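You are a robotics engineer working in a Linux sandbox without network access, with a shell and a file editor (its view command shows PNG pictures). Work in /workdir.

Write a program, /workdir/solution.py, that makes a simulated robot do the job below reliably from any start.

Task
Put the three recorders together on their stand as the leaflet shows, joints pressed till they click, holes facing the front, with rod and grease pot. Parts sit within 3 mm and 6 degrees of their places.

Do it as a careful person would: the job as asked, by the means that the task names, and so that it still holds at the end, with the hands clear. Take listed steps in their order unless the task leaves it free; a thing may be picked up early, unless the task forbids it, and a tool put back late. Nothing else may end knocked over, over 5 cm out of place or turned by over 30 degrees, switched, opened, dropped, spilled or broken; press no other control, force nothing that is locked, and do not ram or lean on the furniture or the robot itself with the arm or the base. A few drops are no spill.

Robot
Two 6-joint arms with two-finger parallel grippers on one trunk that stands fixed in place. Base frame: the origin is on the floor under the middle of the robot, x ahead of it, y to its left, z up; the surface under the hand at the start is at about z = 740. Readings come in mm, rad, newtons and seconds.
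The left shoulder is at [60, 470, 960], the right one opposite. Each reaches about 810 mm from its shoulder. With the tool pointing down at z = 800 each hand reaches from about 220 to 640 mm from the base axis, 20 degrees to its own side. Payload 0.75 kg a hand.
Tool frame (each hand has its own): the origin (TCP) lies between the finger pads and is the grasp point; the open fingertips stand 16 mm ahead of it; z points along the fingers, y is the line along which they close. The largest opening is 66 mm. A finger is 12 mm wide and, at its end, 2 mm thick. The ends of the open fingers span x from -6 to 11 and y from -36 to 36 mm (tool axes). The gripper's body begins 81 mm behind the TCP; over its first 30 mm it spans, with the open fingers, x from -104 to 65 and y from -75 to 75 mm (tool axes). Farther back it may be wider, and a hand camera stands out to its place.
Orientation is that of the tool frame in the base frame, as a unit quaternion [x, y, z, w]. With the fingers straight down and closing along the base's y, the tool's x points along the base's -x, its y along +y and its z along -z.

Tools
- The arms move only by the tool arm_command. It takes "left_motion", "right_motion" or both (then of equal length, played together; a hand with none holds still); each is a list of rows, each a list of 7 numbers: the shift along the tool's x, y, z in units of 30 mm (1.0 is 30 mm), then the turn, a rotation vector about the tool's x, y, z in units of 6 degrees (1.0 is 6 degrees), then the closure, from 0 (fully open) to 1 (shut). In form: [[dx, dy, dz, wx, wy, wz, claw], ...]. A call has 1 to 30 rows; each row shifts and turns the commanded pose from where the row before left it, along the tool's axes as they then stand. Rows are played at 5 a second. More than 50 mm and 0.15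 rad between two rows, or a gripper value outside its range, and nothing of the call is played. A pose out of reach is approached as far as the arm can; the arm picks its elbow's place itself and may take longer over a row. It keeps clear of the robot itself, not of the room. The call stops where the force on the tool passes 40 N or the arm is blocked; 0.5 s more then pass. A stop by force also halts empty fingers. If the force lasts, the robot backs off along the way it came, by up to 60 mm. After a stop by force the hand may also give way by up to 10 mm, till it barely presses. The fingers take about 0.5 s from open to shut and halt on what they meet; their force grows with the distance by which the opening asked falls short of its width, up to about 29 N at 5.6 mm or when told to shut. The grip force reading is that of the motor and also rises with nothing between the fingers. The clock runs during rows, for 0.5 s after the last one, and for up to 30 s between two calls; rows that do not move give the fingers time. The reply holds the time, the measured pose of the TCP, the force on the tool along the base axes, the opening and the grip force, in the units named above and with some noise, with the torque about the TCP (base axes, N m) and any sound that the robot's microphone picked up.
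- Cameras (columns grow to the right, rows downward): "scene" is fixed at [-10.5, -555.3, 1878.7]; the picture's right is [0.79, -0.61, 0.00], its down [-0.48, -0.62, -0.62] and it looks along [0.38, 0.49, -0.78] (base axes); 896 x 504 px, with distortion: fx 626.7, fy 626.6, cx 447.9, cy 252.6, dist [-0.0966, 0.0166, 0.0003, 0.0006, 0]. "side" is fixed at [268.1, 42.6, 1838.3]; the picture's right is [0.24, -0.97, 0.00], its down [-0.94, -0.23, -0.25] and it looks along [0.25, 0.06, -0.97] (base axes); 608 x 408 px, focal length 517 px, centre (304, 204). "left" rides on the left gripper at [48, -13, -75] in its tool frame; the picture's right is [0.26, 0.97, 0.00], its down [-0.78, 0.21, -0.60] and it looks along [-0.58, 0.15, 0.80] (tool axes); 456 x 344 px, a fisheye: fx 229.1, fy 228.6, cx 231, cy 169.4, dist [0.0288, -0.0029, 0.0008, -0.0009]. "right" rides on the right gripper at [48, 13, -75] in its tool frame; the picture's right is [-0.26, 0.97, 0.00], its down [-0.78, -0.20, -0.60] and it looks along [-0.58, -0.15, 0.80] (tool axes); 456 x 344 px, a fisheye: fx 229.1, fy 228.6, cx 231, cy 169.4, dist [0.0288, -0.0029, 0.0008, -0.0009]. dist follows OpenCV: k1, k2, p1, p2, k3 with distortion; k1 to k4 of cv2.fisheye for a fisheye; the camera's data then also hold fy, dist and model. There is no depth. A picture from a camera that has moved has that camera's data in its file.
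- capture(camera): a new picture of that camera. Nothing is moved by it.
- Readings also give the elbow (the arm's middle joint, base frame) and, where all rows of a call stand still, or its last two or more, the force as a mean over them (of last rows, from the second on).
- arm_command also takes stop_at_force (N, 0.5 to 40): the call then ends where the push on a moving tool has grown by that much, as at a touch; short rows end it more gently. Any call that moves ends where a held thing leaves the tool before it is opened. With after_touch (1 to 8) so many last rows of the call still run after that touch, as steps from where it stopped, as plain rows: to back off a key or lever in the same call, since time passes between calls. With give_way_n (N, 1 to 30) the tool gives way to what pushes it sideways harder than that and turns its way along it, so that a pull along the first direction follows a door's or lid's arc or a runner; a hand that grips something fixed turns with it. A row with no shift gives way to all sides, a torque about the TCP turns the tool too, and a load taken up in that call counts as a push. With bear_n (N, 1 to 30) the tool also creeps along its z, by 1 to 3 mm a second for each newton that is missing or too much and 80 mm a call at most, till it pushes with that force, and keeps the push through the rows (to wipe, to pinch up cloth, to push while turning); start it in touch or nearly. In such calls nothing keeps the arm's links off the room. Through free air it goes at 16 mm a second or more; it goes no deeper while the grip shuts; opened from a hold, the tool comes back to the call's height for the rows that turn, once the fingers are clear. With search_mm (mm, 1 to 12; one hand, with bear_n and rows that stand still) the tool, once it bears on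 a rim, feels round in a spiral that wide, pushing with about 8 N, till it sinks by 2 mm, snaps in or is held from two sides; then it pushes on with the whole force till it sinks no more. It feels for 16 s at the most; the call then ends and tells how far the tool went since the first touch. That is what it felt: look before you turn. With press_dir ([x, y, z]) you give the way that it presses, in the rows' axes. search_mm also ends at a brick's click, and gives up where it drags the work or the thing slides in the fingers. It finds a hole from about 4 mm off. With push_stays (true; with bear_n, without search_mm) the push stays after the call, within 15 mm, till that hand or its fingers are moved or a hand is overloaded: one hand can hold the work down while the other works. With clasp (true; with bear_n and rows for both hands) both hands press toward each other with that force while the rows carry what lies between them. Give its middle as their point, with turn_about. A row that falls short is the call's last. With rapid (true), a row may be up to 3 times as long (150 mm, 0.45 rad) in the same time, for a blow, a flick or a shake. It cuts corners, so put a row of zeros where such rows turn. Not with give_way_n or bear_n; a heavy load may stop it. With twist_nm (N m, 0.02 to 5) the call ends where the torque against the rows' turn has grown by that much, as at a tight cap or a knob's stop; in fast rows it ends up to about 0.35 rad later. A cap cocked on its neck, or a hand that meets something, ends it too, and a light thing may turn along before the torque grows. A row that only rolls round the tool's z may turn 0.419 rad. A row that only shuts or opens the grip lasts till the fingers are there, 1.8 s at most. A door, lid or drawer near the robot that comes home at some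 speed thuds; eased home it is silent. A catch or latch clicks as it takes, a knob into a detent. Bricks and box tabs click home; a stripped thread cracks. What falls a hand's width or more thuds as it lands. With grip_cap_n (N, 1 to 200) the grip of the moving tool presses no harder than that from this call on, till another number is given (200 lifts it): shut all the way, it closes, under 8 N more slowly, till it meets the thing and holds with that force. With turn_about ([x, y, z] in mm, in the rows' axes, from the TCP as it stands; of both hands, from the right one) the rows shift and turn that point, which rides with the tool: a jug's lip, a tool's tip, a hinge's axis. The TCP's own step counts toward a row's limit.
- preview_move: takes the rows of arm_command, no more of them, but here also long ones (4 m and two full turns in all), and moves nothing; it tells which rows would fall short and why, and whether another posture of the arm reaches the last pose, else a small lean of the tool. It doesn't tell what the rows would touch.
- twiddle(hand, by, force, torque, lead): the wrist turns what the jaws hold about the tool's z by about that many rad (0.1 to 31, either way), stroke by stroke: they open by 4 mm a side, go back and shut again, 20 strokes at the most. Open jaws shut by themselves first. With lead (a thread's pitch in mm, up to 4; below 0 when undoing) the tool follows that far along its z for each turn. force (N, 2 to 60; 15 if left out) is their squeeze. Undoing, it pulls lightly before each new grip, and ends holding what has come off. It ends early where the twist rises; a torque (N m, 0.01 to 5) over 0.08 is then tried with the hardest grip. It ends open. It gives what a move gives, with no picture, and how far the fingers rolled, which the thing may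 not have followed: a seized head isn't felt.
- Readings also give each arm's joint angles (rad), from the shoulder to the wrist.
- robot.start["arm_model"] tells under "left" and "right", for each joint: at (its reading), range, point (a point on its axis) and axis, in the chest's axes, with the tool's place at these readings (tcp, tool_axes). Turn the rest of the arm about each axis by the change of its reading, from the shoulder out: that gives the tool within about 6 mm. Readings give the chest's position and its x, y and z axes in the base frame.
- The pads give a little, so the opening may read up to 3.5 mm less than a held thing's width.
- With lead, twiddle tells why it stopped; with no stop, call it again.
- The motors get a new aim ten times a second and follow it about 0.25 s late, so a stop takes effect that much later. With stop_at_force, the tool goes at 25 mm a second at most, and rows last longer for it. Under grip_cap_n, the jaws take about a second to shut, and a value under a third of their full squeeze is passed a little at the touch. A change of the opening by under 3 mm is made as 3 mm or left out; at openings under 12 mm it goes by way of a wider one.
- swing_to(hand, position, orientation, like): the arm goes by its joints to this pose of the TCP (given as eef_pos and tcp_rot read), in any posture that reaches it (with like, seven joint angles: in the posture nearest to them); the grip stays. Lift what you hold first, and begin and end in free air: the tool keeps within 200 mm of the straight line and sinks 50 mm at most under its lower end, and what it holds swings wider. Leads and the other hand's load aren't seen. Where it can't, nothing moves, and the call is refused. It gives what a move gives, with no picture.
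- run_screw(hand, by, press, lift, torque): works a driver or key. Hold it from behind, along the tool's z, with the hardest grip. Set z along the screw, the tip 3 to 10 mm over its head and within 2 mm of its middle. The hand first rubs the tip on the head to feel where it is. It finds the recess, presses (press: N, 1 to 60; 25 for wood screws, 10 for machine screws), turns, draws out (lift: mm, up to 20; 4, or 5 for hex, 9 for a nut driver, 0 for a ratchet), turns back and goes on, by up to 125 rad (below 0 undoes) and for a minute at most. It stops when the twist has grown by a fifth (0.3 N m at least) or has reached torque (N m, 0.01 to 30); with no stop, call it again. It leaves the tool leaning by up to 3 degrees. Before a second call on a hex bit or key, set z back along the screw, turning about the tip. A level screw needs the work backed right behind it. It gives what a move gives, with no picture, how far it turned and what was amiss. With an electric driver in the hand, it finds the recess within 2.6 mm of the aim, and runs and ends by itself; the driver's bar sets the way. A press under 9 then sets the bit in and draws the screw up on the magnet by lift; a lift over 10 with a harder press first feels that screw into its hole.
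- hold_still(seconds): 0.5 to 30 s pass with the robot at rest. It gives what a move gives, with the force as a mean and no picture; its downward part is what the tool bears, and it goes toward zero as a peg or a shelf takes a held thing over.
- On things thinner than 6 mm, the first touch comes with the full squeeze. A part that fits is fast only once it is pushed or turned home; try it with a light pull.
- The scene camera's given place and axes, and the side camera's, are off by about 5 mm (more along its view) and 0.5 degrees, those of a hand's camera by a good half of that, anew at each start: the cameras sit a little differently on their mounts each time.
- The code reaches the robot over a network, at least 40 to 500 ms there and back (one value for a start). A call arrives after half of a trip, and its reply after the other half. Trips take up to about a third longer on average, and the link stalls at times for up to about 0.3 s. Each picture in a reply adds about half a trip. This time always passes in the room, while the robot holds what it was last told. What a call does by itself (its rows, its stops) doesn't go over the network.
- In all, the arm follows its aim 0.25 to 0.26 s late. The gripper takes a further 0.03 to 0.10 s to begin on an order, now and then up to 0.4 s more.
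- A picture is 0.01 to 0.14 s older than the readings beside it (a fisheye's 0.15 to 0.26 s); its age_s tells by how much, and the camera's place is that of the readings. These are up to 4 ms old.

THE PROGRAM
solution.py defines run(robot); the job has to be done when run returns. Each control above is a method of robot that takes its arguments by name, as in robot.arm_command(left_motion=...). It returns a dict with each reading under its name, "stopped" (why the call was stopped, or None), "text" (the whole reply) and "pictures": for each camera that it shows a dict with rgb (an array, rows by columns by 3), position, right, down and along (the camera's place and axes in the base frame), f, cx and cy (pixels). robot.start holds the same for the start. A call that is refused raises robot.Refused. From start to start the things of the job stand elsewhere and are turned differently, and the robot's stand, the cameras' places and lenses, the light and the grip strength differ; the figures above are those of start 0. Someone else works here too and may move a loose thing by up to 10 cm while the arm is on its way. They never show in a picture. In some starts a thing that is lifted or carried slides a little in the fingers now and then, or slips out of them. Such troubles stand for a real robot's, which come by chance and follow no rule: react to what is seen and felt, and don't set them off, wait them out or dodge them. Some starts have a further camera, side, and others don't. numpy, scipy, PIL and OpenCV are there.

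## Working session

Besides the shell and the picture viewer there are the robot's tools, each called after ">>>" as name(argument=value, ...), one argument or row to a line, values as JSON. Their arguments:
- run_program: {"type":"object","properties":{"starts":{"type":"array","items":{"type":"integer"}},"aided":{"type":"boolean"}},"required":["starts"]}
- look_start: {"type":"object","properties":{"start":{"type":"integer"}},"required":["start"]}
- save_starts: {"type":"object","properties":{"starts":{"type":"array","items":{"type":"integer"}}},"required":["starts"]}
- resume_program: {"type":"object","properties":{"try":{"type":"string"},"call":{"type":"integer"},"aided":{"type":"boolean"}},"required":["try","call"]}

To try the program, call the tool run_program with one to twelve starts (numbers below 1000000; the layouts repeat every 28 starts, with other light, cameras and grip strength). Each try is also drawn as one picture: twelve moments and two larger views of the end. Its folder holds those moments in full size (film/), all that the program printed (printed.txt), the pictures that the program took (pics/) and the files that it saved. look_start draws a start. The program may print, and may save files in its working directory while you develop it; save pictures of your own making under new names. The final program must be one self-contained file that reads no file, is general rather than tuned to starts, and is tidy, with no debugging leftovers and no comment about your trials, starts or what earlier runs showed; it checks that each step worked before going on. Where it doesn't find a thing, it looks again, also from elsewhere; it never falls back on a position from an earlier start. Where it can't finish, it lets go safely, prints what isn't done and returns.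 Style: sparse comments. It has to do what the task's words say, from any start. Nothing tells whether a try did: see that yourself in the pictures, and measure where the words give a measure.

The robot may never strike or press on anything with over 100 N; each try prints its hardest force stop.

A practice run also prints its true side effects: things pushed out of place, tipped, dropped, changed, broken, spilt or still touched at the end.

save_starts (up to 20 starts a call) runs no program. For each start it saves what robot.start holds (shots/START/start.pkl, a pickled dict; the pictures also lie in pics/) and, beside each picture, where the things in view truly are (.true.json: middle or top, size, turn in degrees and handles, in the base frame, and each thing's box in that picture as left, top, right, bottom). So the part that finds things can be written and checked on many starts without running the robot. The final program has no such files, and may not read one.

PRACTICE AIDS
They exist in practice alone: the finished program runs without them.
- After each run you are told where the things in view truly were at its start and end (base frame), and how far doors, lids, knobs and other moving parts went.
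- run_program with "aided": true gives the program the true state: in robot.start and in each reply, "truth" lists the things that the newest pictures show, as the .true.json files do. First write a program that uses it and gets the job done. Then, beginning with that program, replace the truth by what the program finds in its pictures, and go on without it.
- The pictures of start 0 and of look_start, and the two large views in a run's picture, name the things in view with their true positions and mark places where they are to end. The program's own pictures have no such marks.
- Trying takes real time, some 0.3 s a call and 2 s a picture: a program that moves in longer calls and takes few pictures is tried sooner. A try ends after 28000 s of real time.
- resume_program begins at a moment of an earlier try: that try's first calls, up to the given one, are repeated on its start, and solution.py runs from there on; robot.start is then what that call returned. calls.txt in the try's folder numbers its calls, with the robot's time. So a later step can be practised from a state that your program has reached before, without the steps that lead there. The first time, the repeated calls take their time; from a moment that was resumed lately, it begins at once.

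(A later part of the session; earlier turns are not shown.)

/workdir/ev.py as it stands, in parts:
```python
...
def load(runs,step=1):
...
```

```bash
cd /workdir; sed -n 505,620p solution.py; sed -n 1955,2494p solution.py
```

```text
STAND_TOP = 24.0
PEGS = {"brown": (-88.5, 6.7, 86.0), "cream": (-16.0, 4.7, 66.0), "black": (46.3, 3.8, 55.0)}
RING, SOCKET = (98.5, -24.0), (102.5, 28.2)
LOW_TENON, TOP_TENON = 16.8, 20.8


def foot_shape(colour):
    k, n = SCALES[colour]
    top, trim = 104.5 * n, TRIM[colour]
    rows = [(0, 8 * k, trim), (0, 21 * k, trim), (8.7 * k, 21 * k, trim), (8.7 * k, 19.8 * k, colour)]
    profile = ((28, 13), (55, 11.8), (61, 13.2), (66.5, 12.3), (78, 16.9), (93, 17.8), (104.5, 15.4))
    rows += [(z * n, r * k, colour) for z, r in profile]
    return [Lathe(rows + [(top, 10.7 * k, "dark"), (top - LOW_TENON * k, 10.7 * k, "dark"), (top - LOW_TENON * k, 0, "dark")])]


def middle_shape(colour):
    k, n = SCALES[colour]
    a, b = LOW_TENON * k, LOW_TENON * k + 190 * n
    top = b + TOP_TENON * k
    return [Lathe([(0, 0, "dark"), (0, 7 * k, "cork"), (0, 10.1 * k, "cork"), (a, 10.1 * k, colour), (a, 12.4 * k, colour),
                   (b, 14.6 * k, colour), (b, 11.9 * k, "cork"), (top, 11.9 * k, "cork"), (top, 8 * k, "dark"), (top, 0, "dark")])]


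def head_shape(colour):
    k, n = SCALES[colour]

    def band(z, below, above):
        a, b, trim = z * n - 2 * k, z * n + 2 * k, TRIM[colour]
        return [(a, below * k, trim), (a, 16.6 * k, trim), (b, 16.6 * k, trim), (b, above * k, colour)]

    def wood(*profile):
        return [(z * n, r * k, colour) for z, r in profile]

    socket = [(TOP_TENON * k, 0, "dark"), (TOP_TENON * k, 12.8 * k, "dark"), (0, 12.8 * k, colour)]
    return [Lathe(socket + wood((0, 16), (9.8, 19), (27.8, 18.1)) + band(44.3, 14.3, 15.1) + band(126.4, 15.7, 15.1)
                  + wood((141.3, 18.1)) + [(z * n, r * k, "beak") for z, r in ((151, 16.4), (178, 9), (178, 0))])]


# How far the rims of the holes stand out, in mm.
HOLE_RIMS = {"black foot": 0.25, "black middle": 0.45, "cream foot": 0.2, "cream middle": 0.25, "brown foot": 0.5, "brown middle": 0.5}


def marks(colour, kind):
    """What a joint shows on its front (its -y side): (height, half height, half angle of a window or None for a hole)."""
    k, n = SCALES[colour]
    if kind == "head":
        return [(100.5 * n, 12.4 * n, 26 * DEG)]
    if kind == "foot":
        return [(83.7 * n, 2.5 * k, None)]
    holes = ((0.265, 2.2), (0.407, 2.5), (0.586, 2.3), (0.733, 2.8), (0.874, 2.1))
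    return [(LOW_TENON * k + 190 * n * s, r * k, None) for s, r in holes]


def rod_shape():
    return [Lathe([(0, 0, "oak"), (0, 2.6, "oak"), (171.6, 2.6, "red"), (171.6, 4.6, "red"), (174.6, 6.6, "red"),
                   (221.6, 6.6, "red"), (224.6, 4.6, "red"), (224.6, 0, "red")])]


def pot_shape():
    return [Lathe([(0, 0, "pot"), (0, 14.4, "pot"), (13.2, 14.4, "lid"), (13.2, 14.9, "lid"), (20.6, 14.9, "lid"), (20.6, 0, "lid")])]


def stand_shape():
    h = STAND_TOP
    pegs = [Lathe([(h, 0, "peg"), (h, r, "peg"), (top - 5, r, "peg"), (top, 0.57 * r, "peg"), (top, 0, "peg")], (x, 0, 0))
            for x, r, top in PEGS.values()]
    ring = Lathe([(h, 15.5, "brass"), (h, 20.2, "brass"), (30, 20.2, "brass"), (30, 15.5, "brass"), (h, 15.5, "brass")], (*RING, 0))
    socket = Lathe([(h, 0, "brown"), (h, 8.2, "brown"), (61, 8.2, "brass"), (62, 8.2, "brass"), (62, 3.7, "dark"),
                    (h + 1, 3.7, "dark"), (h + 1, 0, "dark")], (*SOCKET, 0))
    return [board(125, 55, h, 4, "stand"), *pegs, ring, socket]


def leaflet_shape():
    sheet = Hull([(x, y, z) for x in (-210, 210) for y, z in ((-96, 1), (-93, 0), (54, 264), (57, 262))], "paper")
    return [sheet, box((-210, 210), (-94, 96), (0, 1.5), "paper")]


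# What lies on the rests: its place across and along, the radius of its cradles and where they stand.
RESTS = {
    "long rest": ((106.5, 110), {"black middle": (-78.5, -3, 9, (-40, 36)), "brown middle": (-23.5, -3, 14, (-74, 71)),
                                 "cream middle": (31.5, -3, 11, (-52, 47)), "rod": (86, -3, 5, (-84, 88))}),
    "short rest": ((97.5, 65), {"brown head": (-67.5, 0, 16, (-30, 28)), "black head": (2.5, 0, 10, (-15, 15)),
                                "cream head": (67.5, 0, 12, (-19, 19))}),
}
CRADLE_Z = 31.8


def rest_shape(name):
    (a, b), things = RESTS[name]
    cradles = [box((x - r - 3.5, x + r + 3.5), (y - 4, y + 4), (8, CRADLE_Z - 0.5 * r), "felt")
               for x, _, r, ys in things.values() for y in ys]
    return [board(a, b, 8.5, 2.5, "oak"), *cradles]


def shapes():
    found = {"stand": stand_shape(), "leaflet": leaflet_shape(), "pot": pot_shape(), "rod": rod_shape()}
    found.update({name: rest_shape(name) for name in RESTS})
    for colour in SCALES:
        found.update({colour + " foot": foot_shape(colour), colour + " middle": middle_shape(colour),
                      colour + " head": head_shape(colour)})
    return found


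# ---------------------------------------------------------------- the robot's own shape

def finger_shape(side):
    blade = [(x, y, 16.5) for x in (-2.5, 11) for y in (-0.7, 3.5)]
    blade += [(-27, 6, -58), (-26, 30, -58), (21, 3.5, -38), (20, 25, -34), (20, 6, -84), (22, 31, -84), (-26, 6, -84), (-26, 31, -84)]
    bump = [(19.5 + 13 * np.cos(a), y, -50 + 13 * np.sin(a)) for a in np.arange(8) * np.pi / 4 for y in (3.5, 28)]
    return [Hull(np.array(corners) * (1, side, 1), "robot") for corners in (blade, bump)]


def tube(radius, start, end):
    return Lathe([(start, 0, "robot"), (start, radius, "robot"), (end, radius, "robot"), (end, 0, "robot")])


UNREAD = 45.0
ORDER = [c + " foot" for c in SIZES] + ["pot"] + [c + " middle" for c in SIZES] + ["rod"] + [c + " head" for c in SIZES]


class Job(Watch):

    def __init__(self, robot):
        super().__init__(robot)
        self.grasps, self.tried, self.blind, self.done, self.silent = {}, [], [], [], []
        self.facing, self.handicap = dict.fromkeys(SIZES, 0.0), 0.0

    def seat(self, thing):
        """What thing goes on, its place there, and how deep it enters."""
        stand = self.stand.pose
        if thing.kind == "foot":
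            return self.stand, stand @ shift(PEGS[thing.colour][0], 0, STAND_TOP), PEGS[thing.colour][2] - STAND_TOP
        if thing.kind == "pot":
            return self.stand, stand @ shift(*RING, STAND_TOP), 6.0
        if thing.kind == "rod":
            return self.stand, stand @ shift(*SOCKET, STAND_TOP), 38.0
        parts = self.built(thing.colour)[:JOINED.index(thing.kind) + 1]
        below, depth = parts[-1], (LOW_TENON if thing.kind == "middle" else TOP_TENON) * SCALES[thing.colour][0]
        return below, pose(stand[:3, :3] @ spin(2, self.askew(parts).mean()), apply(below.pose, EZ * (below.length - depth))), depth

    def placings(self, arm, thing):
        """The cost of setting thing on its seat with each of its grasps."""
        grasps = self.grasps[thing]
        _, place, depth = self.seat(thing)
        angles = (0, 5 * DEG, 10 * DEG) if thing.kind == "pot" else (0,)
        cost = np.min([berths(self.world, arm, thing, place @ turn(2, a), grasps, depth + 20)[0] for a in angles], 0) + grasps.cost
        cost = cost + UNREAD * self.count(self.blind, arm, thing)
        if thing.kind == "head":
            return cost + UNREAD * hidden(self.world, arm, thing, grasps.poses)
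        if thing.kind == "foot":
            return np.minimum(cost, grasps.any_way_round(cost) + 4)
        return cost if thing.colour in SIZES else grasps.any_way_round(cost)

    def count(self, record, arm, thing):
        """How often each of a thing's grasps, whichever way round, is on record."""
        grasps = self.grasps[thing]
        return np.array([record.count((thing, arm, *kind)) for kind in zip(grasps.height, grasps.tilt)])

    def best(self, cost, n):
        order = np.argsort(cost + self.rng.uniform(0, 1.0, len(cost)))[:n]
        return order[np.isfinite(cost[order])]

    def exchange(self, thing, giver, holds, hold_cost, cost):
        """The best hand-over from one of holds to a grasp of the other hand: (cost, hold, grasp, postures)."""
        grasps = self.grasps[thing]
        i, j = (a.ravel() for a in np.meshgrid(self.best(hold_cost, 30), self.best(cost, 2400 // min(len(holds), 30))))
        if len(i):
            total = hold_cost[i] + cost[j] + crowding(holds[i], grasps.poses[j], grasps.opening)
            for k in self.best(total, 8):
                extra, q = meeting(self.world, thing, {giver.name: holds[i[k]], self.other(giver).name: grasps.poses[j[k]]}, self.rng)
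                if q:
                    return total[k] + extra, i[k], j[k], q
        return np.inf, None, None, None

    def choose_pick(self, thing):
        """The best way to pick up thing, for setting it on its seat or passing it on: arm, grasp, and posture before it."""
        grasps, ways, picks, postures = self.grasps[thing], [], {}, {}
        placing = {arm: self.placings(arm, thing) for arm in self.arms.values()}
        for arm in self.arms.values():
            cost, postures[arm] = berths(self.world, arm, thing, thing.pose, grasps)
            cost = cost + self.rng.uniform(0, 0.3, len(cost)) + self.count(self.tried, arm, thing)
            direct, picks[arm] = cost + placing[arm], cost + grasps.cost
            ways += [(direct.min(), arm, direct.argmin()), (picks[arm].min() + 40, arm, picks[arm].argmin())]
        for arm, cost in picks.items():
            if thing.stands and thing.pose[2, 2] > 0.9:
                for k in self.best(np.where(cost == grasps.any_way_round(cost), cost, np.inf), 12):
                    if min(way[0] for way in ways) > cost[k] + 7:
                        ways.append((cost[k] + 5 + self.stopover(arm, thing, grasps.poses[k])[0], arm, k))
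            elif min(way[0] for way in ways) > 5:
                total, k, _, _ = self.exchange(thing, arm, grasps.poses, cost, placing[self.other(arm)])
                ways.append((total + 4, arm, k))
        cost, arm, k = min(ways, key=lambda way: way[0])
        if not np.isfinite(cost):
            raise Trouble(f"no hand can reach the {thing.name}")
        return arm, k, postures[arm][0, k]

    def hold(self, arm, thing):
        """Note that thing now sits between the arm's fingers."""
        L = inv(arm.pose) @ thing.pose
        axis = L[:3, 2]
        pinch = L[:3, 3] - axis * (L[:3, 3] @ axis) if abs(axis[2]) < 0.9 else L[:3, 3] - axis * L[2, 3] / axis[2]
        R = rot(np.cross(axis, unit(axis * (1, 0, 1))))
        roll = self.world.doubt(thing, arm, thing.pose)[5, 5]
        self.world.put(thing, arm, pose(R, pinch * (1, 0, 1) - R @ pinch) @ L, np.r_[np.zeros(5), np.sqrt(roll)])
        arm.load, arm.span, self.handicap = thing, arm.gap, 0.0
        self.unsettle(thing, 1.0)

    def close_in(self, arm, thing, grasps, k, before):
        """Bring the open fingers round thing, and shut them."""
        expected = thing.pose
        self.tried.append((thing, arm, grasps.height[k], grasps.tilt[k]))
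        self.go(arm, before)
        self.grip(arm, grasps.opening)
        for back in (BACK_OFF - 8, 0):
            self.look(arm.name)
            change = gap_between(expected, thing.pose) / spread(15, 20) if thing.known else np.ones(6)
            if np.abs(change).max() >= 1 or thing.doubted or thing.parent and thing.parent.solids and thing.parent.doubted:
                raise Trouble(f"the {thing.name} is not where it was")
            T = thing.pose @ grasps.poses[k]
            if back:
                self.settle(arm, T @ shift(z=-back), within=1.5, tries=2)
        if self.glide(arm, T, 0.4):
            self.glide(arm, arm.pose @ shift(z=-BACK_OFF))
            raise Trouble(f"the hand met something at the {thing.name}")
        self.settle(arm, T)
        self.grip(arm, 0)
        width = girth(thing, grasps.height[k])
        if not max(width - 7, 0.25 * width) < arm.gap < width + 3:
            self.let_go(arm, thing)
            self.world.loosen(thing, spread(3, 1))
            raise Trouble(f"the fingers missed the {thing.name}")

    def let_go(self, arm, thing):
        arm.load = None
        self.grip(arm, self.grasps[thing].opening)
        self.glide(arm, arm.pose @ shift(z=-BACK_OFF), 0.5)
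        self.grip(arm, OPENING)

    def pick(self, thing):
        if thing.parent is None and thing.home is None or thing.fallen:
            self.overlook(thing.middle)
            self.review()
            if thing.colour in SIZES and thing.pose[2, 2] > 0.9:
                self.gauge(thing, 3 * DEG)
        self.review()
        self.world.loosen(thing, spread(0.5, 0.2))
        self.grasps[thing] = Grasps(thing)
        arm, k, before = self.choose_pick(thing)
        self.close_in(arm, thing, self.grasps[thing], k, before)
        thing.home = thing.pose
        self.hold(arm, thing)
        self.glide(arm, moved(arm.pose, EZ * 45), 0.4)
        self.look(arm.name)

    def hand_over(self, thing, k, q):
        giver = thing.parent
        taker = self.other(giver)
        self.go(giver, q[giver.name][0])
        self.unsettle(thing, 1.0)
        self.look(giver.name)
        self.close_in(taker, thing, self.grasps[thing], k, q[taker.name][1])
        self.hold(taker, thing)
        self.let_go(giver, thing)
        self.look(giver.name)
        self.look(taker.name)

    def drop_offs(self, arm, thing, G, places, rise=45):
        """The cost of setting a thing, held by the grasp G, at each of the places, and the postures above them."""
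        cost, q = berths(self.world, arm, thing, places, self.grasps[thing], rise, G[None])
        return cost, q[-1]

    def approach(self, thing):
        """The best way to set thing on its seat from the present grasp: cost, turn about the seat and posture above it."""
        _, place, depth = self.seat(thing)
        angles = wrap(np.arange(1 if thing.kind in JOINED else 72) * 5 * DEG)
        cost, above = self.drop_offs(thing.parent, thing, inv(thing.local), place @ turn(2, angles), depth + 14)
        if thing.kind == "foot":
            cost = cost + 3 * (angles != 0) + np.abs(angles) / 2
        k = cost.argmin()
        return cost[k], turn(2, angles[k]), above[k]

    def regrasp(self, thing, urge):
        """Pass thing to the other hand, over the table if it can stand, unless its grasp will do. Returns whether it was passed."""
        giver, direct = thing.parent, self.approach(thing)[0] + self.handicap
        if direct < 7 + urge:
            return False
        if thing.stands:
            cost, place, above = self.stopover(giver, thing, inv(thing.local))
            if np.isfinite(direct) and direct < cost + 2 + urge:
                return False
            if np.isfinite(cost):
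                self.set_down(thing, place, above)
                return True
        cost, _, k, q = self.exchange(thing, giver, inv(thing.local)[None], np.zeros(1), self.placings(self.other(giver), thing))
        if direct < min(cost, 25) + 4 + urge:
            return False
        if q is None:
            k, q = self.detour(thing)
        if q is None:
            self.put_back(thing)
        else:
            self.hand_over(thing, k, q)
< truncated lines 303-344 >
...m, or else on a free spot of the table."""
        arm, G = thing.parent, inv(thing.local)
        cost, above = self.drop_offs(arm, thing, G, thing.home[None])
        ways = [(cost, thing.home[None], above)]
        lying = [shift(0, -thing.length / 2, z) @ LYING for z in (thing.radius, 15, 20) if z >= thing.radius]
        for resting in [np.eye(4)] * thing.stands + lying + [np.eye(4)] * (thing.kind == "head"):
            ways.append(self.free_places(arm, thing, G, resting))
        for cost, places, above in ways:
            for k in self.best(cost, 1):
                thing.fallen = True
                return self.set_down(thing, places[k], above[k])
        raise Trouble(f"no place to put down the {thing.name}")

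    def set_down(self, thing, place, above):
        arm = thing.parent
        self.go(arm, above)
        self.unsettle(thing, 1.0)
        self.look(arm.name)
        self.glide(arm, moved(place, 6 * EZ) @ inv(thing.local), 0.3)
        self.settle(arm, moved(place, 3 * EZ) @ inv(thing.local), within=1.5, tries=2)
        self.glide(arm, moved(place, -1 * EZ) @ inv(thing.local), 0.15)
        doubt = spread((2, 2, 0.1), (0.1, 0.1, 5)) if place[2, 2] > 0.99 else spread(3, 3)
        self.world.put(thing, None, pose(place[:3, :3], (*thing.pose[:2, 3], place[2, 3])), doubt)
        self.let_go(arm, thing)
        self.look(arm.name)

    def observe(self, thing, base, point):
        """Have the free hand look at point, where thing is about to meet base."""
        arm = self.other(thing.parent)
        prior = self.world.doubt(thing, base, pose(p=point))[:2, :2]
        cost, q, C = viewpoints(self.world, arm, point, (110, 330), (5, 45), 22, self.rng, 2000, above=(0, 22))
        if not len(q):
            return
        sight = point - C[:, :3, 3]
        distance = np.linalg.norm(sight, axis=1)
        across = unit(np.cross(sight, EZ))[:, :2] / (0.15 + distance / 500)[:, None]
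        left = np.trace(np.linalg.inv(np.linalg.inv(prior) + across[:, :, None] * across[:, None]), axis1=1, axis2=2)
        score = 6 * np.sqrt(left / np.trace(prior)) + 0.3 * cost + distance / 150 + 0.3 * np.abs(q - arm.q).max(1)
        points = point + np.array([(x, y, z) for x, y in ((6, 0), (-6, 0), (0, 6), (0, -6)) for z in (-30, -12, 10, 25, 50)])
        order = np.argsort(score)[:40]
        score = [score[k] - 5 * in_sight(self.world, arm, q[k], points, thing.radius + 12).mean() for k in order]
        self.peek([(arm, q[k]) for k in order[np.argsort(score)]])

    def line_up(self, thing):
        """Bring thing just above its seat. Returns its place."""
        arm, expected = thing.parent, self.stand.pose
        _, around, above = self.approach(thing)

        def check():
            if self.stand.doubted or np.abs(gap_between(expected, self.stand.pose) / spread(8, 5)).max() > 1:
                raise Trouble("the stand is not where it was")

        self.go(arm, above)
        self.unsettle(thing, 1.5)
        self.world.loosen(self.seat(thing)[0], spread((0.3, 0.3, 0), 0))
        self.look(arm.name)
        check()
        if thing.kind in JOINED or thing.kind == "foot" and thing.belief is None and around[0, 0] == 1:
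            self.gauge(thing, 1.4 * DEG)
            for enough in (1.7, 2.5, 2.5) if thing.kind in JOINED else ():
                if self.roll_doubt(thing) > enough * DEG:
                    self.show(thing)
                    if self.roll_doubt(thing) > 3 * DEG and not self.handicap:
                        self.handicap = UNREAD
                        self.blind.append(next(grasp for grasp in self.tried[::-1] if grasp[1] is arm))
                        raise Trouble(f"the front of the {thing.name} can't be seen in this grasp")
                    self.go(arm, above)
                    self.unsettle(thing, 1.5, roll=0.3)
                    self.look(arm.name)
            check()
            if thing.belief is not None or abs(yaw_of(inv(self.seat(thing)[1]) @ thing.pose)) > 25 * DEG:
                raise Trouble(f"the {thing.name} faces another way")
        roll_doubt = self.roll_doubt(thing)
        for k in range(5):
            base, place, depth = self.seat(thing)
            self.settle(arm, place @ around @ shift(z=depth + 10) @ inv(thing.local), thing.local[:3, 3], within=2.5)
            mouth = apply(place, EZ * (depth + 3))
            doubt = np.sqrt(np.linalg.eigvalsh(self.world.doubt(thing, base, pose(p=mouth))[:2, :2]))
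            if k and doubt[1] < 0.5 or k == 4:
                break
            self.observe(thing, base, mouth)
            check()
            if thing.kind in JOINED and self.roll_doubt(thing) > roll_doubt + 1.5 * DEG:
                raise Trouble(f"the {thing.name} slid in the fingers")
        return place @ around

    def insert(self, thing):
        arm, place = thing.parent, self.line_up(thing)
        depth = self.seat(thing)[2]

        def at(z):
            return place @ shift(z=z) @ inv(thing.local)

        def height():
            return apply(inv(place), thing.pose[:3, 3])[2]

        self.heard.clear()
        for k in range(16):
            x, y, z = apply(inv(place), thing.pose[:3, 3])
            lower = z - 3
            if z < depth + 4.5:
                if np.hypot(x, y) < 0.5 + 0.04 * k:
                    break
                lower = z - 0.7 if z > depth + 1.8 else depth + 7
            self.play(arm, self.postures(arm, at(lower)[None])[1:])
        self.glide(arm, at(max(depth - 6, 0)), 0.15)
        if thing.kind in JOINED:
            if depth > 13 and height() < depth - 3:
                self.glide(arm, at(5), 0.15)
            entered = self.press(arm, at(0), 2.5, depth - 3) > 12 and height() < depth - 3 or self.clicked
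        else:
            if height() > depth - 3:
                self.bear(arm, at(height()), 3)
            if height() < depth - 3:
                self.glide(arm, at(-0.5), 0.25)
                for _ in range(2):
                    if height() > 1.0:
                        self.bear(arm, at(height() - 1), 2)
            entered = height() < 3
        self.relax(arm)
        entered |= height() < 1.5
        if not entered:
            self.glide(arm, moved(arm.pose, EZ * (depth + 14 - height())), 0.25)
            self.unsettle(thing, 2.0)
            raise Trouble(f"the {thing.name} did not go in")
        self.seated(thing, self.clicked or thing.kind not in JOINED)
        self.let_go(arm, thing)
        self.look(arm.name)

    @property
    def clicked(self):
        return "snap" in str(self.heard)

    def press(self, arm, T, give, rim=np.inf):
        """Push ever harder towards the tool pose T, until a click, a firm stop or a slide past T. Returns the greatest force."""
        hardest = 0.0
        for k in range(18):
            above = arm.pose[2, 3] - T[2, 3]
            if self.clicked or hardest > FIRM or above < -give or k > 3 and above > rim:
                break
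            self.bear(arm, moved(T, EZ * above), 3)
            hardest = max(hardest, self.reply.get(arm.name + "_mean force", EZ)[2])
        return hardest

    def seated(self, thing, home):
        base, place, _ = self.seat(thing)
        roll = np.sqrt(self.world.doubt(thing, self.stand, thing.pose)[5, 5] + (2 * DEG) ** 2)
        local = flat(*apply(inv(base.pose), place[:3, 3] + EZ * (0 if home else 3)), yaw_of(inv(base.pose) @ thing.pose))
        doubt = spread((0.6, 0.6, 0.2) if base is self.stand else 0.2, 0.3) if home else spread((0.4, 0.4, 1), 2)
        self.world.put(thing, base, local, np.r_[doubt[:5], roll])
        self.world.loosen(self.stand, spread((0.3, 0.3, 0), (0, 0, 0.1)))
        if base is not self.stand:
            self.world.loosen(self.things[thing.colour + " foot"], spread((0.5, 0.5, 0), (0.3, 0.3, 1.4)))
        if home:
            self.done.append(thing)

    def choose_turn(self, parts, choices, by):
        """The best way for a free hand to take one of the choices (part: grasps) and turn it: cost, arm, part, grasp, posture."""
        ways = []
        for arm in self.free_arms():
            for part, grasps in choices.items():
                cost, q = turnings(self.world, arm, parts, part, grasps, by)
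                ways += [(cost[k], arm, part, k, q[k]) for k in self.best(cost, 1)]
        if not ways:
            return np.inf, None, None, None, None
        return min(ways, key=lambda way: way[0])

    def drive_home(self, thing):
        """Take a joint that has not clicked yet above a shoulder, where the fingers can't slide far, and press again."""
        spots = [(thing.length - 2, 0)] if thing.kind == "middle" else [(s * thing.length, c) for s, c in ((0.33, 0), (0.22, 1), (0.91, 2))]
        grasps = Grasps(thing, spots)
        _, arm, _, k, before = self.choose_turn(self.built(thing.colour), {thing: grasps}, 0)
        if arm is None:
            raise Trouble(f"no hand can press the {thing.name}")
        self.heard.clear()
        self.close_in(arm, thing, grasps, k, before)
        place = self.seat(thing)[1]
        try:
            firm = self.press(arm, place @ turn(2, yaw_of(inv(place) @ thing.pose)) @ grasps.poses[k], 14) > FIRM
            if firm and not self.clicked:
                self.silent.append(thing)
            self.seated(thing, self.clicked or self.silent.count(thing) > 1)
            self.relax(arm)
        finally:
            self.let_go(arm, thing)
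        self.look(arm.name)

    def swivel(self, parts, by):
        """Turn what stands on a peg, as far towards by as a hand can in one go."""
        for by in [by / n for n in (1, 2, 4) if n == 1 or abs(by / n) > 10 * DEG]:
            cost, arm, part, k, q = self.choose_turn(parts, {part: self.grasps[part] for part in parts}, by)
            if cost < 9:
                break
        if arm is None:
            raise Trouble(f"no hand can turn the {parts[0].name}")
        self.close_in(arm, part, self.grasps[part], k, q)
        before, axis = arm.pose, pose(p=parts[0].pose[:3, 3])
        poses = axis @ turn(2, np.linspace(0, by, int(abs(by) / 0.05) + 2)) @ inv(axis) @ before
        try:
            self.follow(arm, self.postures(arm, poses), 0.4)
            self.settle(arm, poses[-1], within=0.5, tries=2)
        finally:
            turned = yaw_of(arm.pose @ inv(before))
            parts[0].local = parts[0].local @ turn(2, turned)
            self.world.loosen(parts[0], spread((0.6, 0.6, 0), (0.1, 0.1, 6 if len(parts) == 1 else 1.5)))
            self.let_go(arm, part)
        self.look(arm.name)

    def askew(self, parts):
        """How far each of a recorder's parts is turned from the front."""
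        return yaw_of(inv(self.stand.pose) @ parts[0].pose) + np.array([yaw_of(inv(parts[0].pose) @ part.pose) for part in parts])

    def plain_side(self, part):
        """The turn that brings a joint's holes to where a camera can get close to them, as near the front as may be."""
        liking = 1 / (1 + (wrap(ROLLS + self.askew([part])[0]) / (100 * DEG)) ** 2)
        views = self.sights(part, liking, np.pi)
        return views[0][3] if views and abs(views[0][3]) > 20 * DEG else 60 * DEG

    def trim(self, colour, doubt=8):
        """Turn a whole recorder until its holes face the front, an unfinished one until they are read. Returns whether it was turned."""
        parts = self.built(colour)
        self.world.loosen(parts[0], spread((0.3, 0.3, 0), (0, 0, doubt)))
        for k in range(12):
            try:
                self.review()
                for part in sorted(parts, key=lambda part: part.kind != "middle"):
                    self.gauge(part, (1.2 if part is parts[-1] else 1.6) * DEG)
                off = self.askew(parts)
                if self.roll_doubt(parts[-1]) > (2.2 + 0.2 * k) * DEG:
                    by = self.plain_side(parts[-1])
                    self.facing[colour] = off[-1] + by
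                elif len(parts) < 3:
                    by = wrap(self.facing[colour] - off[-1])
                    if abs(by) < ROUGHLY:
                        return k > 0
                else:
                    by = -(off.max() + off.min()) / 2
                    if abs(by) < min(1.2 + 0.2 * k, 2) * DEG or np.abs(off).max() < 2.8 * DEG:
                        return k > 0
                self.swivel(parts, by)
            except Trouble as trouble:
                print(trouble)
        return True

    def install(self, thing):
        for attempt in range(12):
            try:
                self.review()
                if thing.within(self.stand):
                    self.drive_home(thing)
                else:
                    if thing.parent not in self.arms.values():
                        self.pick(thing)
                    if not self.regrasp(thing, 2 * attempt):
                        self.insert(thing)
            except Trouble as trouble:
                print(trouble)
            if thing in self.done:
                return
        raise Trouble(f"gave up on the {thing.name}")

    def assemble(self):
        for name in ORDER:
            thing = self.things[name]
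            if thing not in self.done:
                if thing.kind in JOINED:
                    self.trim(thing.colour)
                self.install(thing)
                if thing.kind == "middle":
                    self.trim(thing.colour, doubt=0)
                elif thing.colour in SIZES and (thing.belief is not None or abs(self.askew([thing])[0]) > ROUGHLY):
                    self.trim(thing.colour)
        for _ in range(3):
            if not any([self.trim(colour) for colour in SIZES]):
                break

    def withdraw(self):
        """Put down what the hands still hold, and take them clear."""
        for arm in self.arms.values():
            try:
                if arm.load is not None:
                    self.put_back(arm.load)
            except Exception as trouble:
                print(trouble)
        for arm in list(self.arms.values()) * 2:
            try:
                self.park(arm)
            except Exception as trouble:
                print(trouble)

    def report(self):
        left = [name for name in ORDER if self.things[name] not in self.done]
        crooked = [t.name for t in self.done if t.colour in SIZES and (t.belief is not None or abs(self.askew([t])[0]) > 6 * DEG)]
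        silent = [t.name for t in self.done if self.silent.count(t) > 1]
        if silent:
            print("Pressed firmly, but no click heard:", ", ".join(silent))
        if left:
            print("Not in place:", ", ".join(left))
        if crooked:
            print("Holes not facing the front:", ", ".join(crooked))
        if not (left or crooked or silent):
            print("All three recorders, the rod and the pot are in place.")


def run(robot):
    job = Job(robot)
    try:
        job.survey()
        job.assemble()
    except Exception as error:
        print("Stopped:", error)
    job.withdraw()
    job.report()
```

```bash
cd /workdir; ls -t runs | head -20; d=runs/$(ls -t runs | head -1); ls $d; ls $d/* | head -40
```

```text
036_start87
036_start94
036_start90
036_start91
036_start92
036_start89
036_start84
035_start103
035_start98
035_start85
035_start97
035_start86
035_start111
034_start88
034_start96
034_start101
034_start105
033_start60
032_start60
032_start49
calls.txt
film
film.png
pics
printed.txt
solution.py
runs/036_start87/calls.txt
runs/036_start87/film.png
runs/036_start87/printed.txt
runs/036_start87/solution.py

runs/036_start87/film:
00_0s.png
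01_48s.png
02_94s.png
03_157s.png
04_250s.png
05_392s.png
06_542s.png
07_749s.png
08_935s.png
09_1156s.png
10_1358s.png
11_1603s.png

runs/036_start87/pics:
000_left.json
000_left.png
000_right.json
000_right.png
000_scene.json
000_scene.png
000_side.json
000_side.png
004_scene.json
004_scene.png
005_side.json
005_side.png
009_left.json
009_left.png
013_left.json
013_left.png
016_right.json
016_right.png
023_right.json
023_right.png
```

```bash
cd /workdir; python3 - <<'E'
import json,glob
f=sorted(glob.glob('shots/0/pics/*scene*.true.json')+glob.glob('start0/pics/*.true.json'))
print(f)
d=json.load(open(f[0]))
print(type(d))
for t in (d if isinstance(d,list) else d.get('things',d)):
    print(t)
E
cat runs/036_start94/printed.txt; cat src/dev.py; cat build.py
```

```text
['shots/0/pics/000_scene.true.json']
<class 'dict'>
{'name': 'recorder stand', 'centre': [470.0, 157.0, 783.0], 'size': [250.0, 110.0, 86.0], 'yaw': -101.0, 'tilt': 0, 'foot_top_z': [740.0, 826.0], 'box': [377, 216, 461, 316]}
{'name': 'brown foot joint', 'centre': [461.0, -270.0, 792.0], 'size': [40.0, 40.0, 105.0], 'yaw': -98.0, 'tilt': 0, 'foot_top_z': [740.0, 845.0], 'box': [533, 374, 561, 415]}
{'name': 'cream foot joint', 'centre': [351.0, 530.0, 776.0], 'size': [31.0, 31.0, 72.0], 'yaw': 124.0, 'tilt': 0, 'foot_top_z': [740.0, 812.0], 'box': [284, 174, 301, 202]}
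{'name': 'black foot joint', 'centre': [536.0, -286.0, 767.0], 'size': [25.0, 25.0, 55.0], 'yaw': 34.0, 'tilt': 0, 'foot_top_z': [740.0, 795.0], 'box': [571, 373, 587, 396]}
{'name': 'cleaning rod', 'centre': [531.0, -207.0, 772.0], 'size': [14.0, 14.0, 225.0], 'yaw': -89.0, 'tilt': 90, 'foot_top_z': [764.0, 780.0], 'box': [509, 324, 591, 388]}
{'name': 'cork grease pot', 'centre': [441.0, 605.0, 750.0], 'size': [30.0, 30.0, 21.0], 'yaw': -79.0, 'tilt': 0, 'foot_top_z': [740.0, 761.0], 'box': [304, 157, 317, 170]}
{'name': 'brown middle joint', 'centre': [530.0, -97.0, 772.0], 'size': [29.0, 29.0, 229.0], 'yaw': -89.0, 'tilt': 90, 'foot_top_z': [757.0, 786.0], 'box': [469, 288, 557, 354]}
{'name': 'brown head joint', 'centre': [532.0, 476.0, 772.0], 'size': [37.0, 37.0, 178.0], 'yaw': -85.0, 'tilt': 90, 'foot_top_z': [753.0, 790.0], 'box': [333, 150, 394, 193]}
{'name': 'cream middle joint', 'centre': [530.0, -152.0, 772.0], 'size': [22.0, 22.0, 161.0], 'yaw': -89.0, 'tilt': 90, 'foot_top_z': [761.0, 783.0], 'box': [501, 314, 562, 362]}
{'name': 'cream head joint', 'centre': [544.0, 341.0, 772.0], 'size': [28.0, 28.0, 123.0], 'yaw': -85.0, 'tilt': 90, 'foot_top_z': [758.0, 786.0], 'box': [377, 182, 420, 215]}
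{'name': 'black middle joint', 'centre': [529.0, -43.0, 772.0], 'size': [18.0, 18.0, 123.0], 'yaw': -89.0, 'tilt': 90, 'foot_top_z': [763.0, 781.0], 'box': [473, 286, 520, 321]}
{'name': 'black head joint', 'centre': [538.0, 406.0, 772.0], 'size': [23.0, 23.0, 93.0], 'yaw': -85.0, 'tilt': 90, 'foot_top_z': [760.0, 783.0], 'box': [369, 173, 398, 197]}
{'name': 'long felted rest', 'centre': [533.0, -121.0, 756.0], 'size': [213.0, 220.0, 31.0], 'yaw': -89.0, 'tilt': 0, 'foot_top_z': [740.0, 771.0], 'box': [457, 276, 593, 400]}
{'name': 'short felted rest', 'centre': [538.0, 408.0, 755.0], 'size': [195.0, 130.0, 30.0], 'yaw': -85.0, 'tilt': 0, 'foot_top_z': [740.0, 770.0], 'box': [346, 165, 427, 226]}
the fingers missed the black head
All three recorders, the rod and the pot are in place.
"""Development helpers: not part of the final program."""
from h_motion import *
import pickle,time,sys; sys.path.insert(0,"/workdir")
np.set_printoptions(precision=2,suppress=True,linewidth=170)
NAMES={'recorder stand':'stand','long felted rest':'long rest','short felted rest':'short rest','cork grease pot':'pot','cleaning rod':'rod','recorder leaflet':'leaflet'}
def short(n): return NAMES.get(n,n.replace(' joint',''))
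def truths(lst): return {short(t['name']):t for t in lst or []}
def seed(W,T,s=1.0):
    T=dict(T)
    for r,(size,things) in RESTS.items():
        for n,(x,y,*_) in things.items():
            if r not in T and n in T: T[r]=dict(yaw=T[n]['yaw'],centre=np.array(T[n]['centre'])-spin(2,T[n]['yaw']*DEG)@(x,y,0))
    T.setdefault('leaflet',dict(centre=(795,190,0),yaw=-90))
    for n,th in W.things.items():
        if n in T and (n in('stand','pot','leaflet') or 'rest' in n or 'foot' in n):
            t=T[n]; W.put(th,None,flat(t['centre'][0],t['centre'][1],740,t['yaw']*DEG),spread((s,s,0.05),(0.02,0.02,s/2)))
    for r,(size,things) in RESTS.items():
        for n,(x,y,*_) in things.items():
            th=W.things[n]; W.put(th,W.things[r],pose(spin(0,-np.pi/2),(x,y-th.length/2,CRADLE_Z)),spread((0.3,0.3,0.7),(0.2,0.2,1)))
def overlay(W,view,scale=2,spacing=2,gain=1.0,robot=False):
    C=W.cameras[view.camera].pose; scene=W.scene(view.camera)
    E=Edges(view,C,scene,range(len(W.placed())),spacing)
    im=cv2.resize(np.clip(view.rgb*gain,0,255).astype(np.uint8),None,fx=scale,fy=scale,interpolation=cv2.INTER_CUBIC)
    for p in (E.pixels+0.5)*scale-0.5: im[int(round(p[1])),int(round(p[0]))]=(0,255,0)
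    if robot:
        for solids,T in scene[len(W.placed()):]:
            for s in solids:
                P=apply(T,s.outline((C[:3,3]-T[:3,3])@T[:3,:3],2/view.lens.f[0])[0]); P=P[(P-C[:3,3])@C[:3,2]>5]
                px=view.project(C,P); px=px[view.inside(px)]
                for p in (px+0.5)*scale-0.5: im[int(round(p[1])),int(round(p[0]))]=(255,0,255)
    return im
def look_pose(target,az,el,dist,up=True):
    d=-(heading(az)*np.cos(el)+EZ*np.sin(el))
    cam=np.array(target)-d*dist
    u=unit(EZ-d*d[2])*(1 if up else -1)
    a=np.arctan2(48,91)
    z=d*np.cos(a)+u*np.sin(a); x=u*np.cos(a)-d*np.sin(a)
    return tool_pose(cam,z,x)@shift(-48,0,75)
class Spy:
    """wraps the robot, logs all calls"""
    def __init__(self,robot):
        self.r=robot; self.start=robot.start; self.Refused=robot.Refused; self.log=[]; self.n=0; self.truth=truths(robot.start.get('truth'))
    def __getattr__(self,name):
        def f(**kw):
            r=getattr(self.r,name)(**kw); self.n+=1
            self.truth.update(truths(r.get('truth')))
            self.last=r; self.log.append((name,kw,{k:v for k,v in r.items() if k not in('pictures','truth')})); return r
        return f
    def save(self): pickle.dump(dict(start=self.start,log=self.log),open('log.pkl','wb'))
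from k_job import *
from mont import montage
import gzip,traceback
import k_job,j_watch
def tprint(*w): print(*w); trace('!!',*w)
k_job.print=j_watch.print=tprint
class DevJob(Job):
    """Job with truth comparison, picture overlays and checkpoints"""
    def __init__(self,robot):
        super().__init__(Spy(robot)); self.base=0
    def look(self,camera):
        W=self.world; reps=[]; fit=W.fit
        W.fit=lambda *a: (reps.append(fit(*a)),reps[-1])[1]
        try: super().look(camera)
        finally: del W.fit
        seen=[t for t,(k,f) in reps[0].items() if f>=0.35 and k>=12]
        v=self.view; rep=reps[0]; n=self.base+self.robot.n
        cv2.imwrite('ov_%04d_%s.jpg'%(n,camera),overlay(W,v,2 if camera in HANDS else 1,3)[...,::-1],[1,85])
        T=truths(self.robot.last.get('truth'))
        held=[a.load for a in self.arms.values() if a.load]
        with open('looks.pkl','ab') as f: pickle.dump(dict(n=n,camera=camera,picture=self.robot.last['pictures'][camera],C=W.cameras[camera].pose,
            poses={t.name:t.pose for t in W.placed()},robot=[T for _,T in W.scene(camera)[len(W.placed()):]],truth=T,held=[t.name for t in held],seen=[t.name for t in seen]),f)
        trace('#%d %s'%(n,camera),' '.join('%s:%d/%.1f'%(t.name,k,f) for t,(k,f) in rep.items() if f<0.35 and k>20 or t in held),*[self.err(t,T) for t in held])
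        return seen
    drops={}; shows=(); weak=(); noways=0
    def travel(self,arm,goal,path=None):
        try: super().travel(arm,goal,path)
        except NoWay:
            self.goal=goal; trace('NOWAY',arm.name,np.round(arm.q,2),np.round(goal,2),Room(self.world,arm).clear(np.array([arm.q,goal])))
            self.checkpoint('noway%d'%(self.base+self.robot.n))
            raise
    def pick(self,thing):
        super().pick(thing)
        how=self.drops.pop(thing.name,None); arm=thing.parent
        if how:
            if how=='carry':
                goal=self.free_places(arm,thing,inv(thing.local),shift(z=90)@pose(thing.pose[:3,:3]))
                k=np.argmin(goal[0]+np.linalg.norm(goal[1][:,:3,3]-thing.pose[:3,3],axis=1)/50); self.go(arm,goal[2][k])
            trace('DROP',thing.name,np.round(thing.middle)); self.grip(arm,min(arm.gap+14,66)); self.glide(arm,arm.pose@shift(z=-30)); self.grip(arm,0)
    def gauge(self,thing,within):
        if thing.name in self.shows and thing.parent in self.arms.values():
            self.shows=[n for n in self.shows if n!=thing.name]; self.unsettle(thing,1); return
        return super().gauge(thing,within)
    def press(self,arm,T,give,rim=np.inf):
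        weak=arm.load is not None and arm.load.name in self.weak
        k_job.FIRM=12.1 if weak else 33.0
        try: return super().press(arm,T,give,rim)
        finally: k_job.FIRM=33.0
    def err(self,t,T=None):
        T=T if T is not None else self.robot.truth
        if t.name not in T or not t.known: return '-'
        tilt=np.arccos(np.clip(t.pose[2,2],-1,1))/DEG
        g=self.stand.middle-self.robot.truth['stand']['centre'] if self.stand.known and 'stand' in self.robot.truth and t is not self.stand else 0
        return '[%s %s tilt %.1f/%s yaw %.1f/%s]'%(t.name,np.round(t.middle-T[t.name]['centre']-g,1),tilt,T[t.name].get('tilt'),yaw_of(t.pose)/DEG,T[t.name].get('yaw'))
    def checkpoint(self,tag):
        r=self.robot; n=self.base+r.n; self.robot=None; b=self.base; self.base=n; v=self.view; self.view=None; rp=self.reply; self.reply={}
        pickle.dump(self,open('cp_%s.pkl'%tag.replace(' ','_'),'wb')); self.robot=r; self.base=b; self.view=v; self.reply=rp
        trace('== checkpoint',tag,'call',n,'clock',self.reply['clock'],'cpu %.0f'%time.process_time(),self.err(self.stand),*[self.err(t) for t in self.done if t.colour==tag.split()[0]])
def resume(robot,path):
    J=pickle.load(open(path,'rb')); J.robot=Spy(robot); J.reply=robot.start; J.world.note(robot.start)
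    for a in J.arms.values(): vars(a).setdefault('trail',[]); vars(a).setdefault('balked',0)
    return J
import os
def start_number(): return int(os.getcwd().split('start')[-1])
def full(robot,path=None,stop=None,**tests):
    J=resume(robot,path) if path else DevJob(robot); vars(J).update(tests)
    if stop: k_job.ORDER=ORDER[:ORDER.index(stop)+1]
    try:
        try:
            if not path: J.survey(); J.checkpoint('survey')
            J.assemble()
        except Trouble as e: tprint(e)
        J.withdraw(); J.report()
    except Exception: traceback.print_exc(file=sys.stdout); trace(traceback.format_exc())
    finally: J.robot.save()
def looks(path):
    with open(path+'/looks.pkl','rb') as f:
        while True:
            try: yield pickle.load(f)
            except EOFError: return
"""Concatenate src/ into one file without the development hooks."""
import glob,re,ast,sys
HEAD='''"""Assembles three recorders on their stand, with the cleaning rod and the grease pot.

The arms' readings are some millimetres and degrees off, so a filter fits models of all things to the edges in
each picture, and estimates the errors of arms and cameras along with the places of the things. The hand that
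holds a part brings it over its seat while the other hand's camera watches; joints are pressed until they click,
and each recorder is turned on its peg until its holes face the front.
"""
import cv2
import numpy as np
from scipy.spatial import ConvexHull
from scipy.spatial.transform import Rotation
'''
lines=[]
for f in sorted(glob.glob('/workdir/src/[a-k]_*.py')):
    s=open(f).read()
    s=re.sub(r'def trace\(.*?\n\n\n','',s,flags=re.S)
    body=[l for l in s.split('\n') if not re.match(r'(from \S+ import|import) ',l)]
    lines+=['','']+'\n'.join(body).strip('\n').split('\n')
lines=[l for l in lines if not re.match(r'\s*(trace\(|self\.focus\b|self\.checkpoint\()',l)]
def ind(l): return len(l)-len(l.lstrip())
while True:
    k=next((k for k,l in enumerate(lines[:-1]) if re.match(r'\s*(if|else|elif)\b.*:$',l) and (not lines[k+1].strip() or ind(lines[k+1])<=ind(l))),None)
    if k is None: break
    del lines[k]
text=HEAD+'\n'.join(lines[1:])+'\n'
tree=ast.parse(text)
assert not re.search(r'(?<!np\.)trace\(|focus|checkpoint|open\(|truth',text)
# unused names
for fn in ast.walk(tree):
    if isinstance(fn,ast.FunctionDef):
        st={n.id for n in ast.walk(fn) if isinstance(n,ast.Name) and isinstance(n.ctx,ast.Store)}|{a.arg for a in fn.args.args}
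        ld={n.id for n in ast.walk(fn) if isinstance(n,ast.Name) and isinstance(n.ctx,ast.Load)}
        if st-ld-{'_','self'}: print('unused in',fn.name,st-ld-{'_','self'})
used={n.id for n in ast.walk(tree) if isinstance(n,ast.Name) and isinstance(n.ctx,ast.Load)}|{n.attr for n in ast.walk(tree) if isinstance(n,ast.Attribute) and isinstance(n.ctx,ast.Load)}
for n in ast.walk(tree):
    if isinstance(n,(ast.FunctionDef,ast.ClassDef)) and n.name not in used and n.name not in('run','__init__'): print('unused def',n.name)
    if isinstance(n,ast.Attribute) and isinstance(n.ctx,ast.Store) and n.attr not in used: print('unused attr',n.attr)
for n in tree.body:
    if isinstance(n,ast.Assign):
        for t in ast.walk(n.targets[0]):
            if isinstance(t,ast.Name) and t.id not in used: print('unused const',t.id)
out=sys.argv[1] if len(sys.argv)>1 else '/workdir/solution.py'
open(out,'w').write(text); print(out,len(text.split('\n')),'lines, widest',max(map(len,text.split('\n'))))
```

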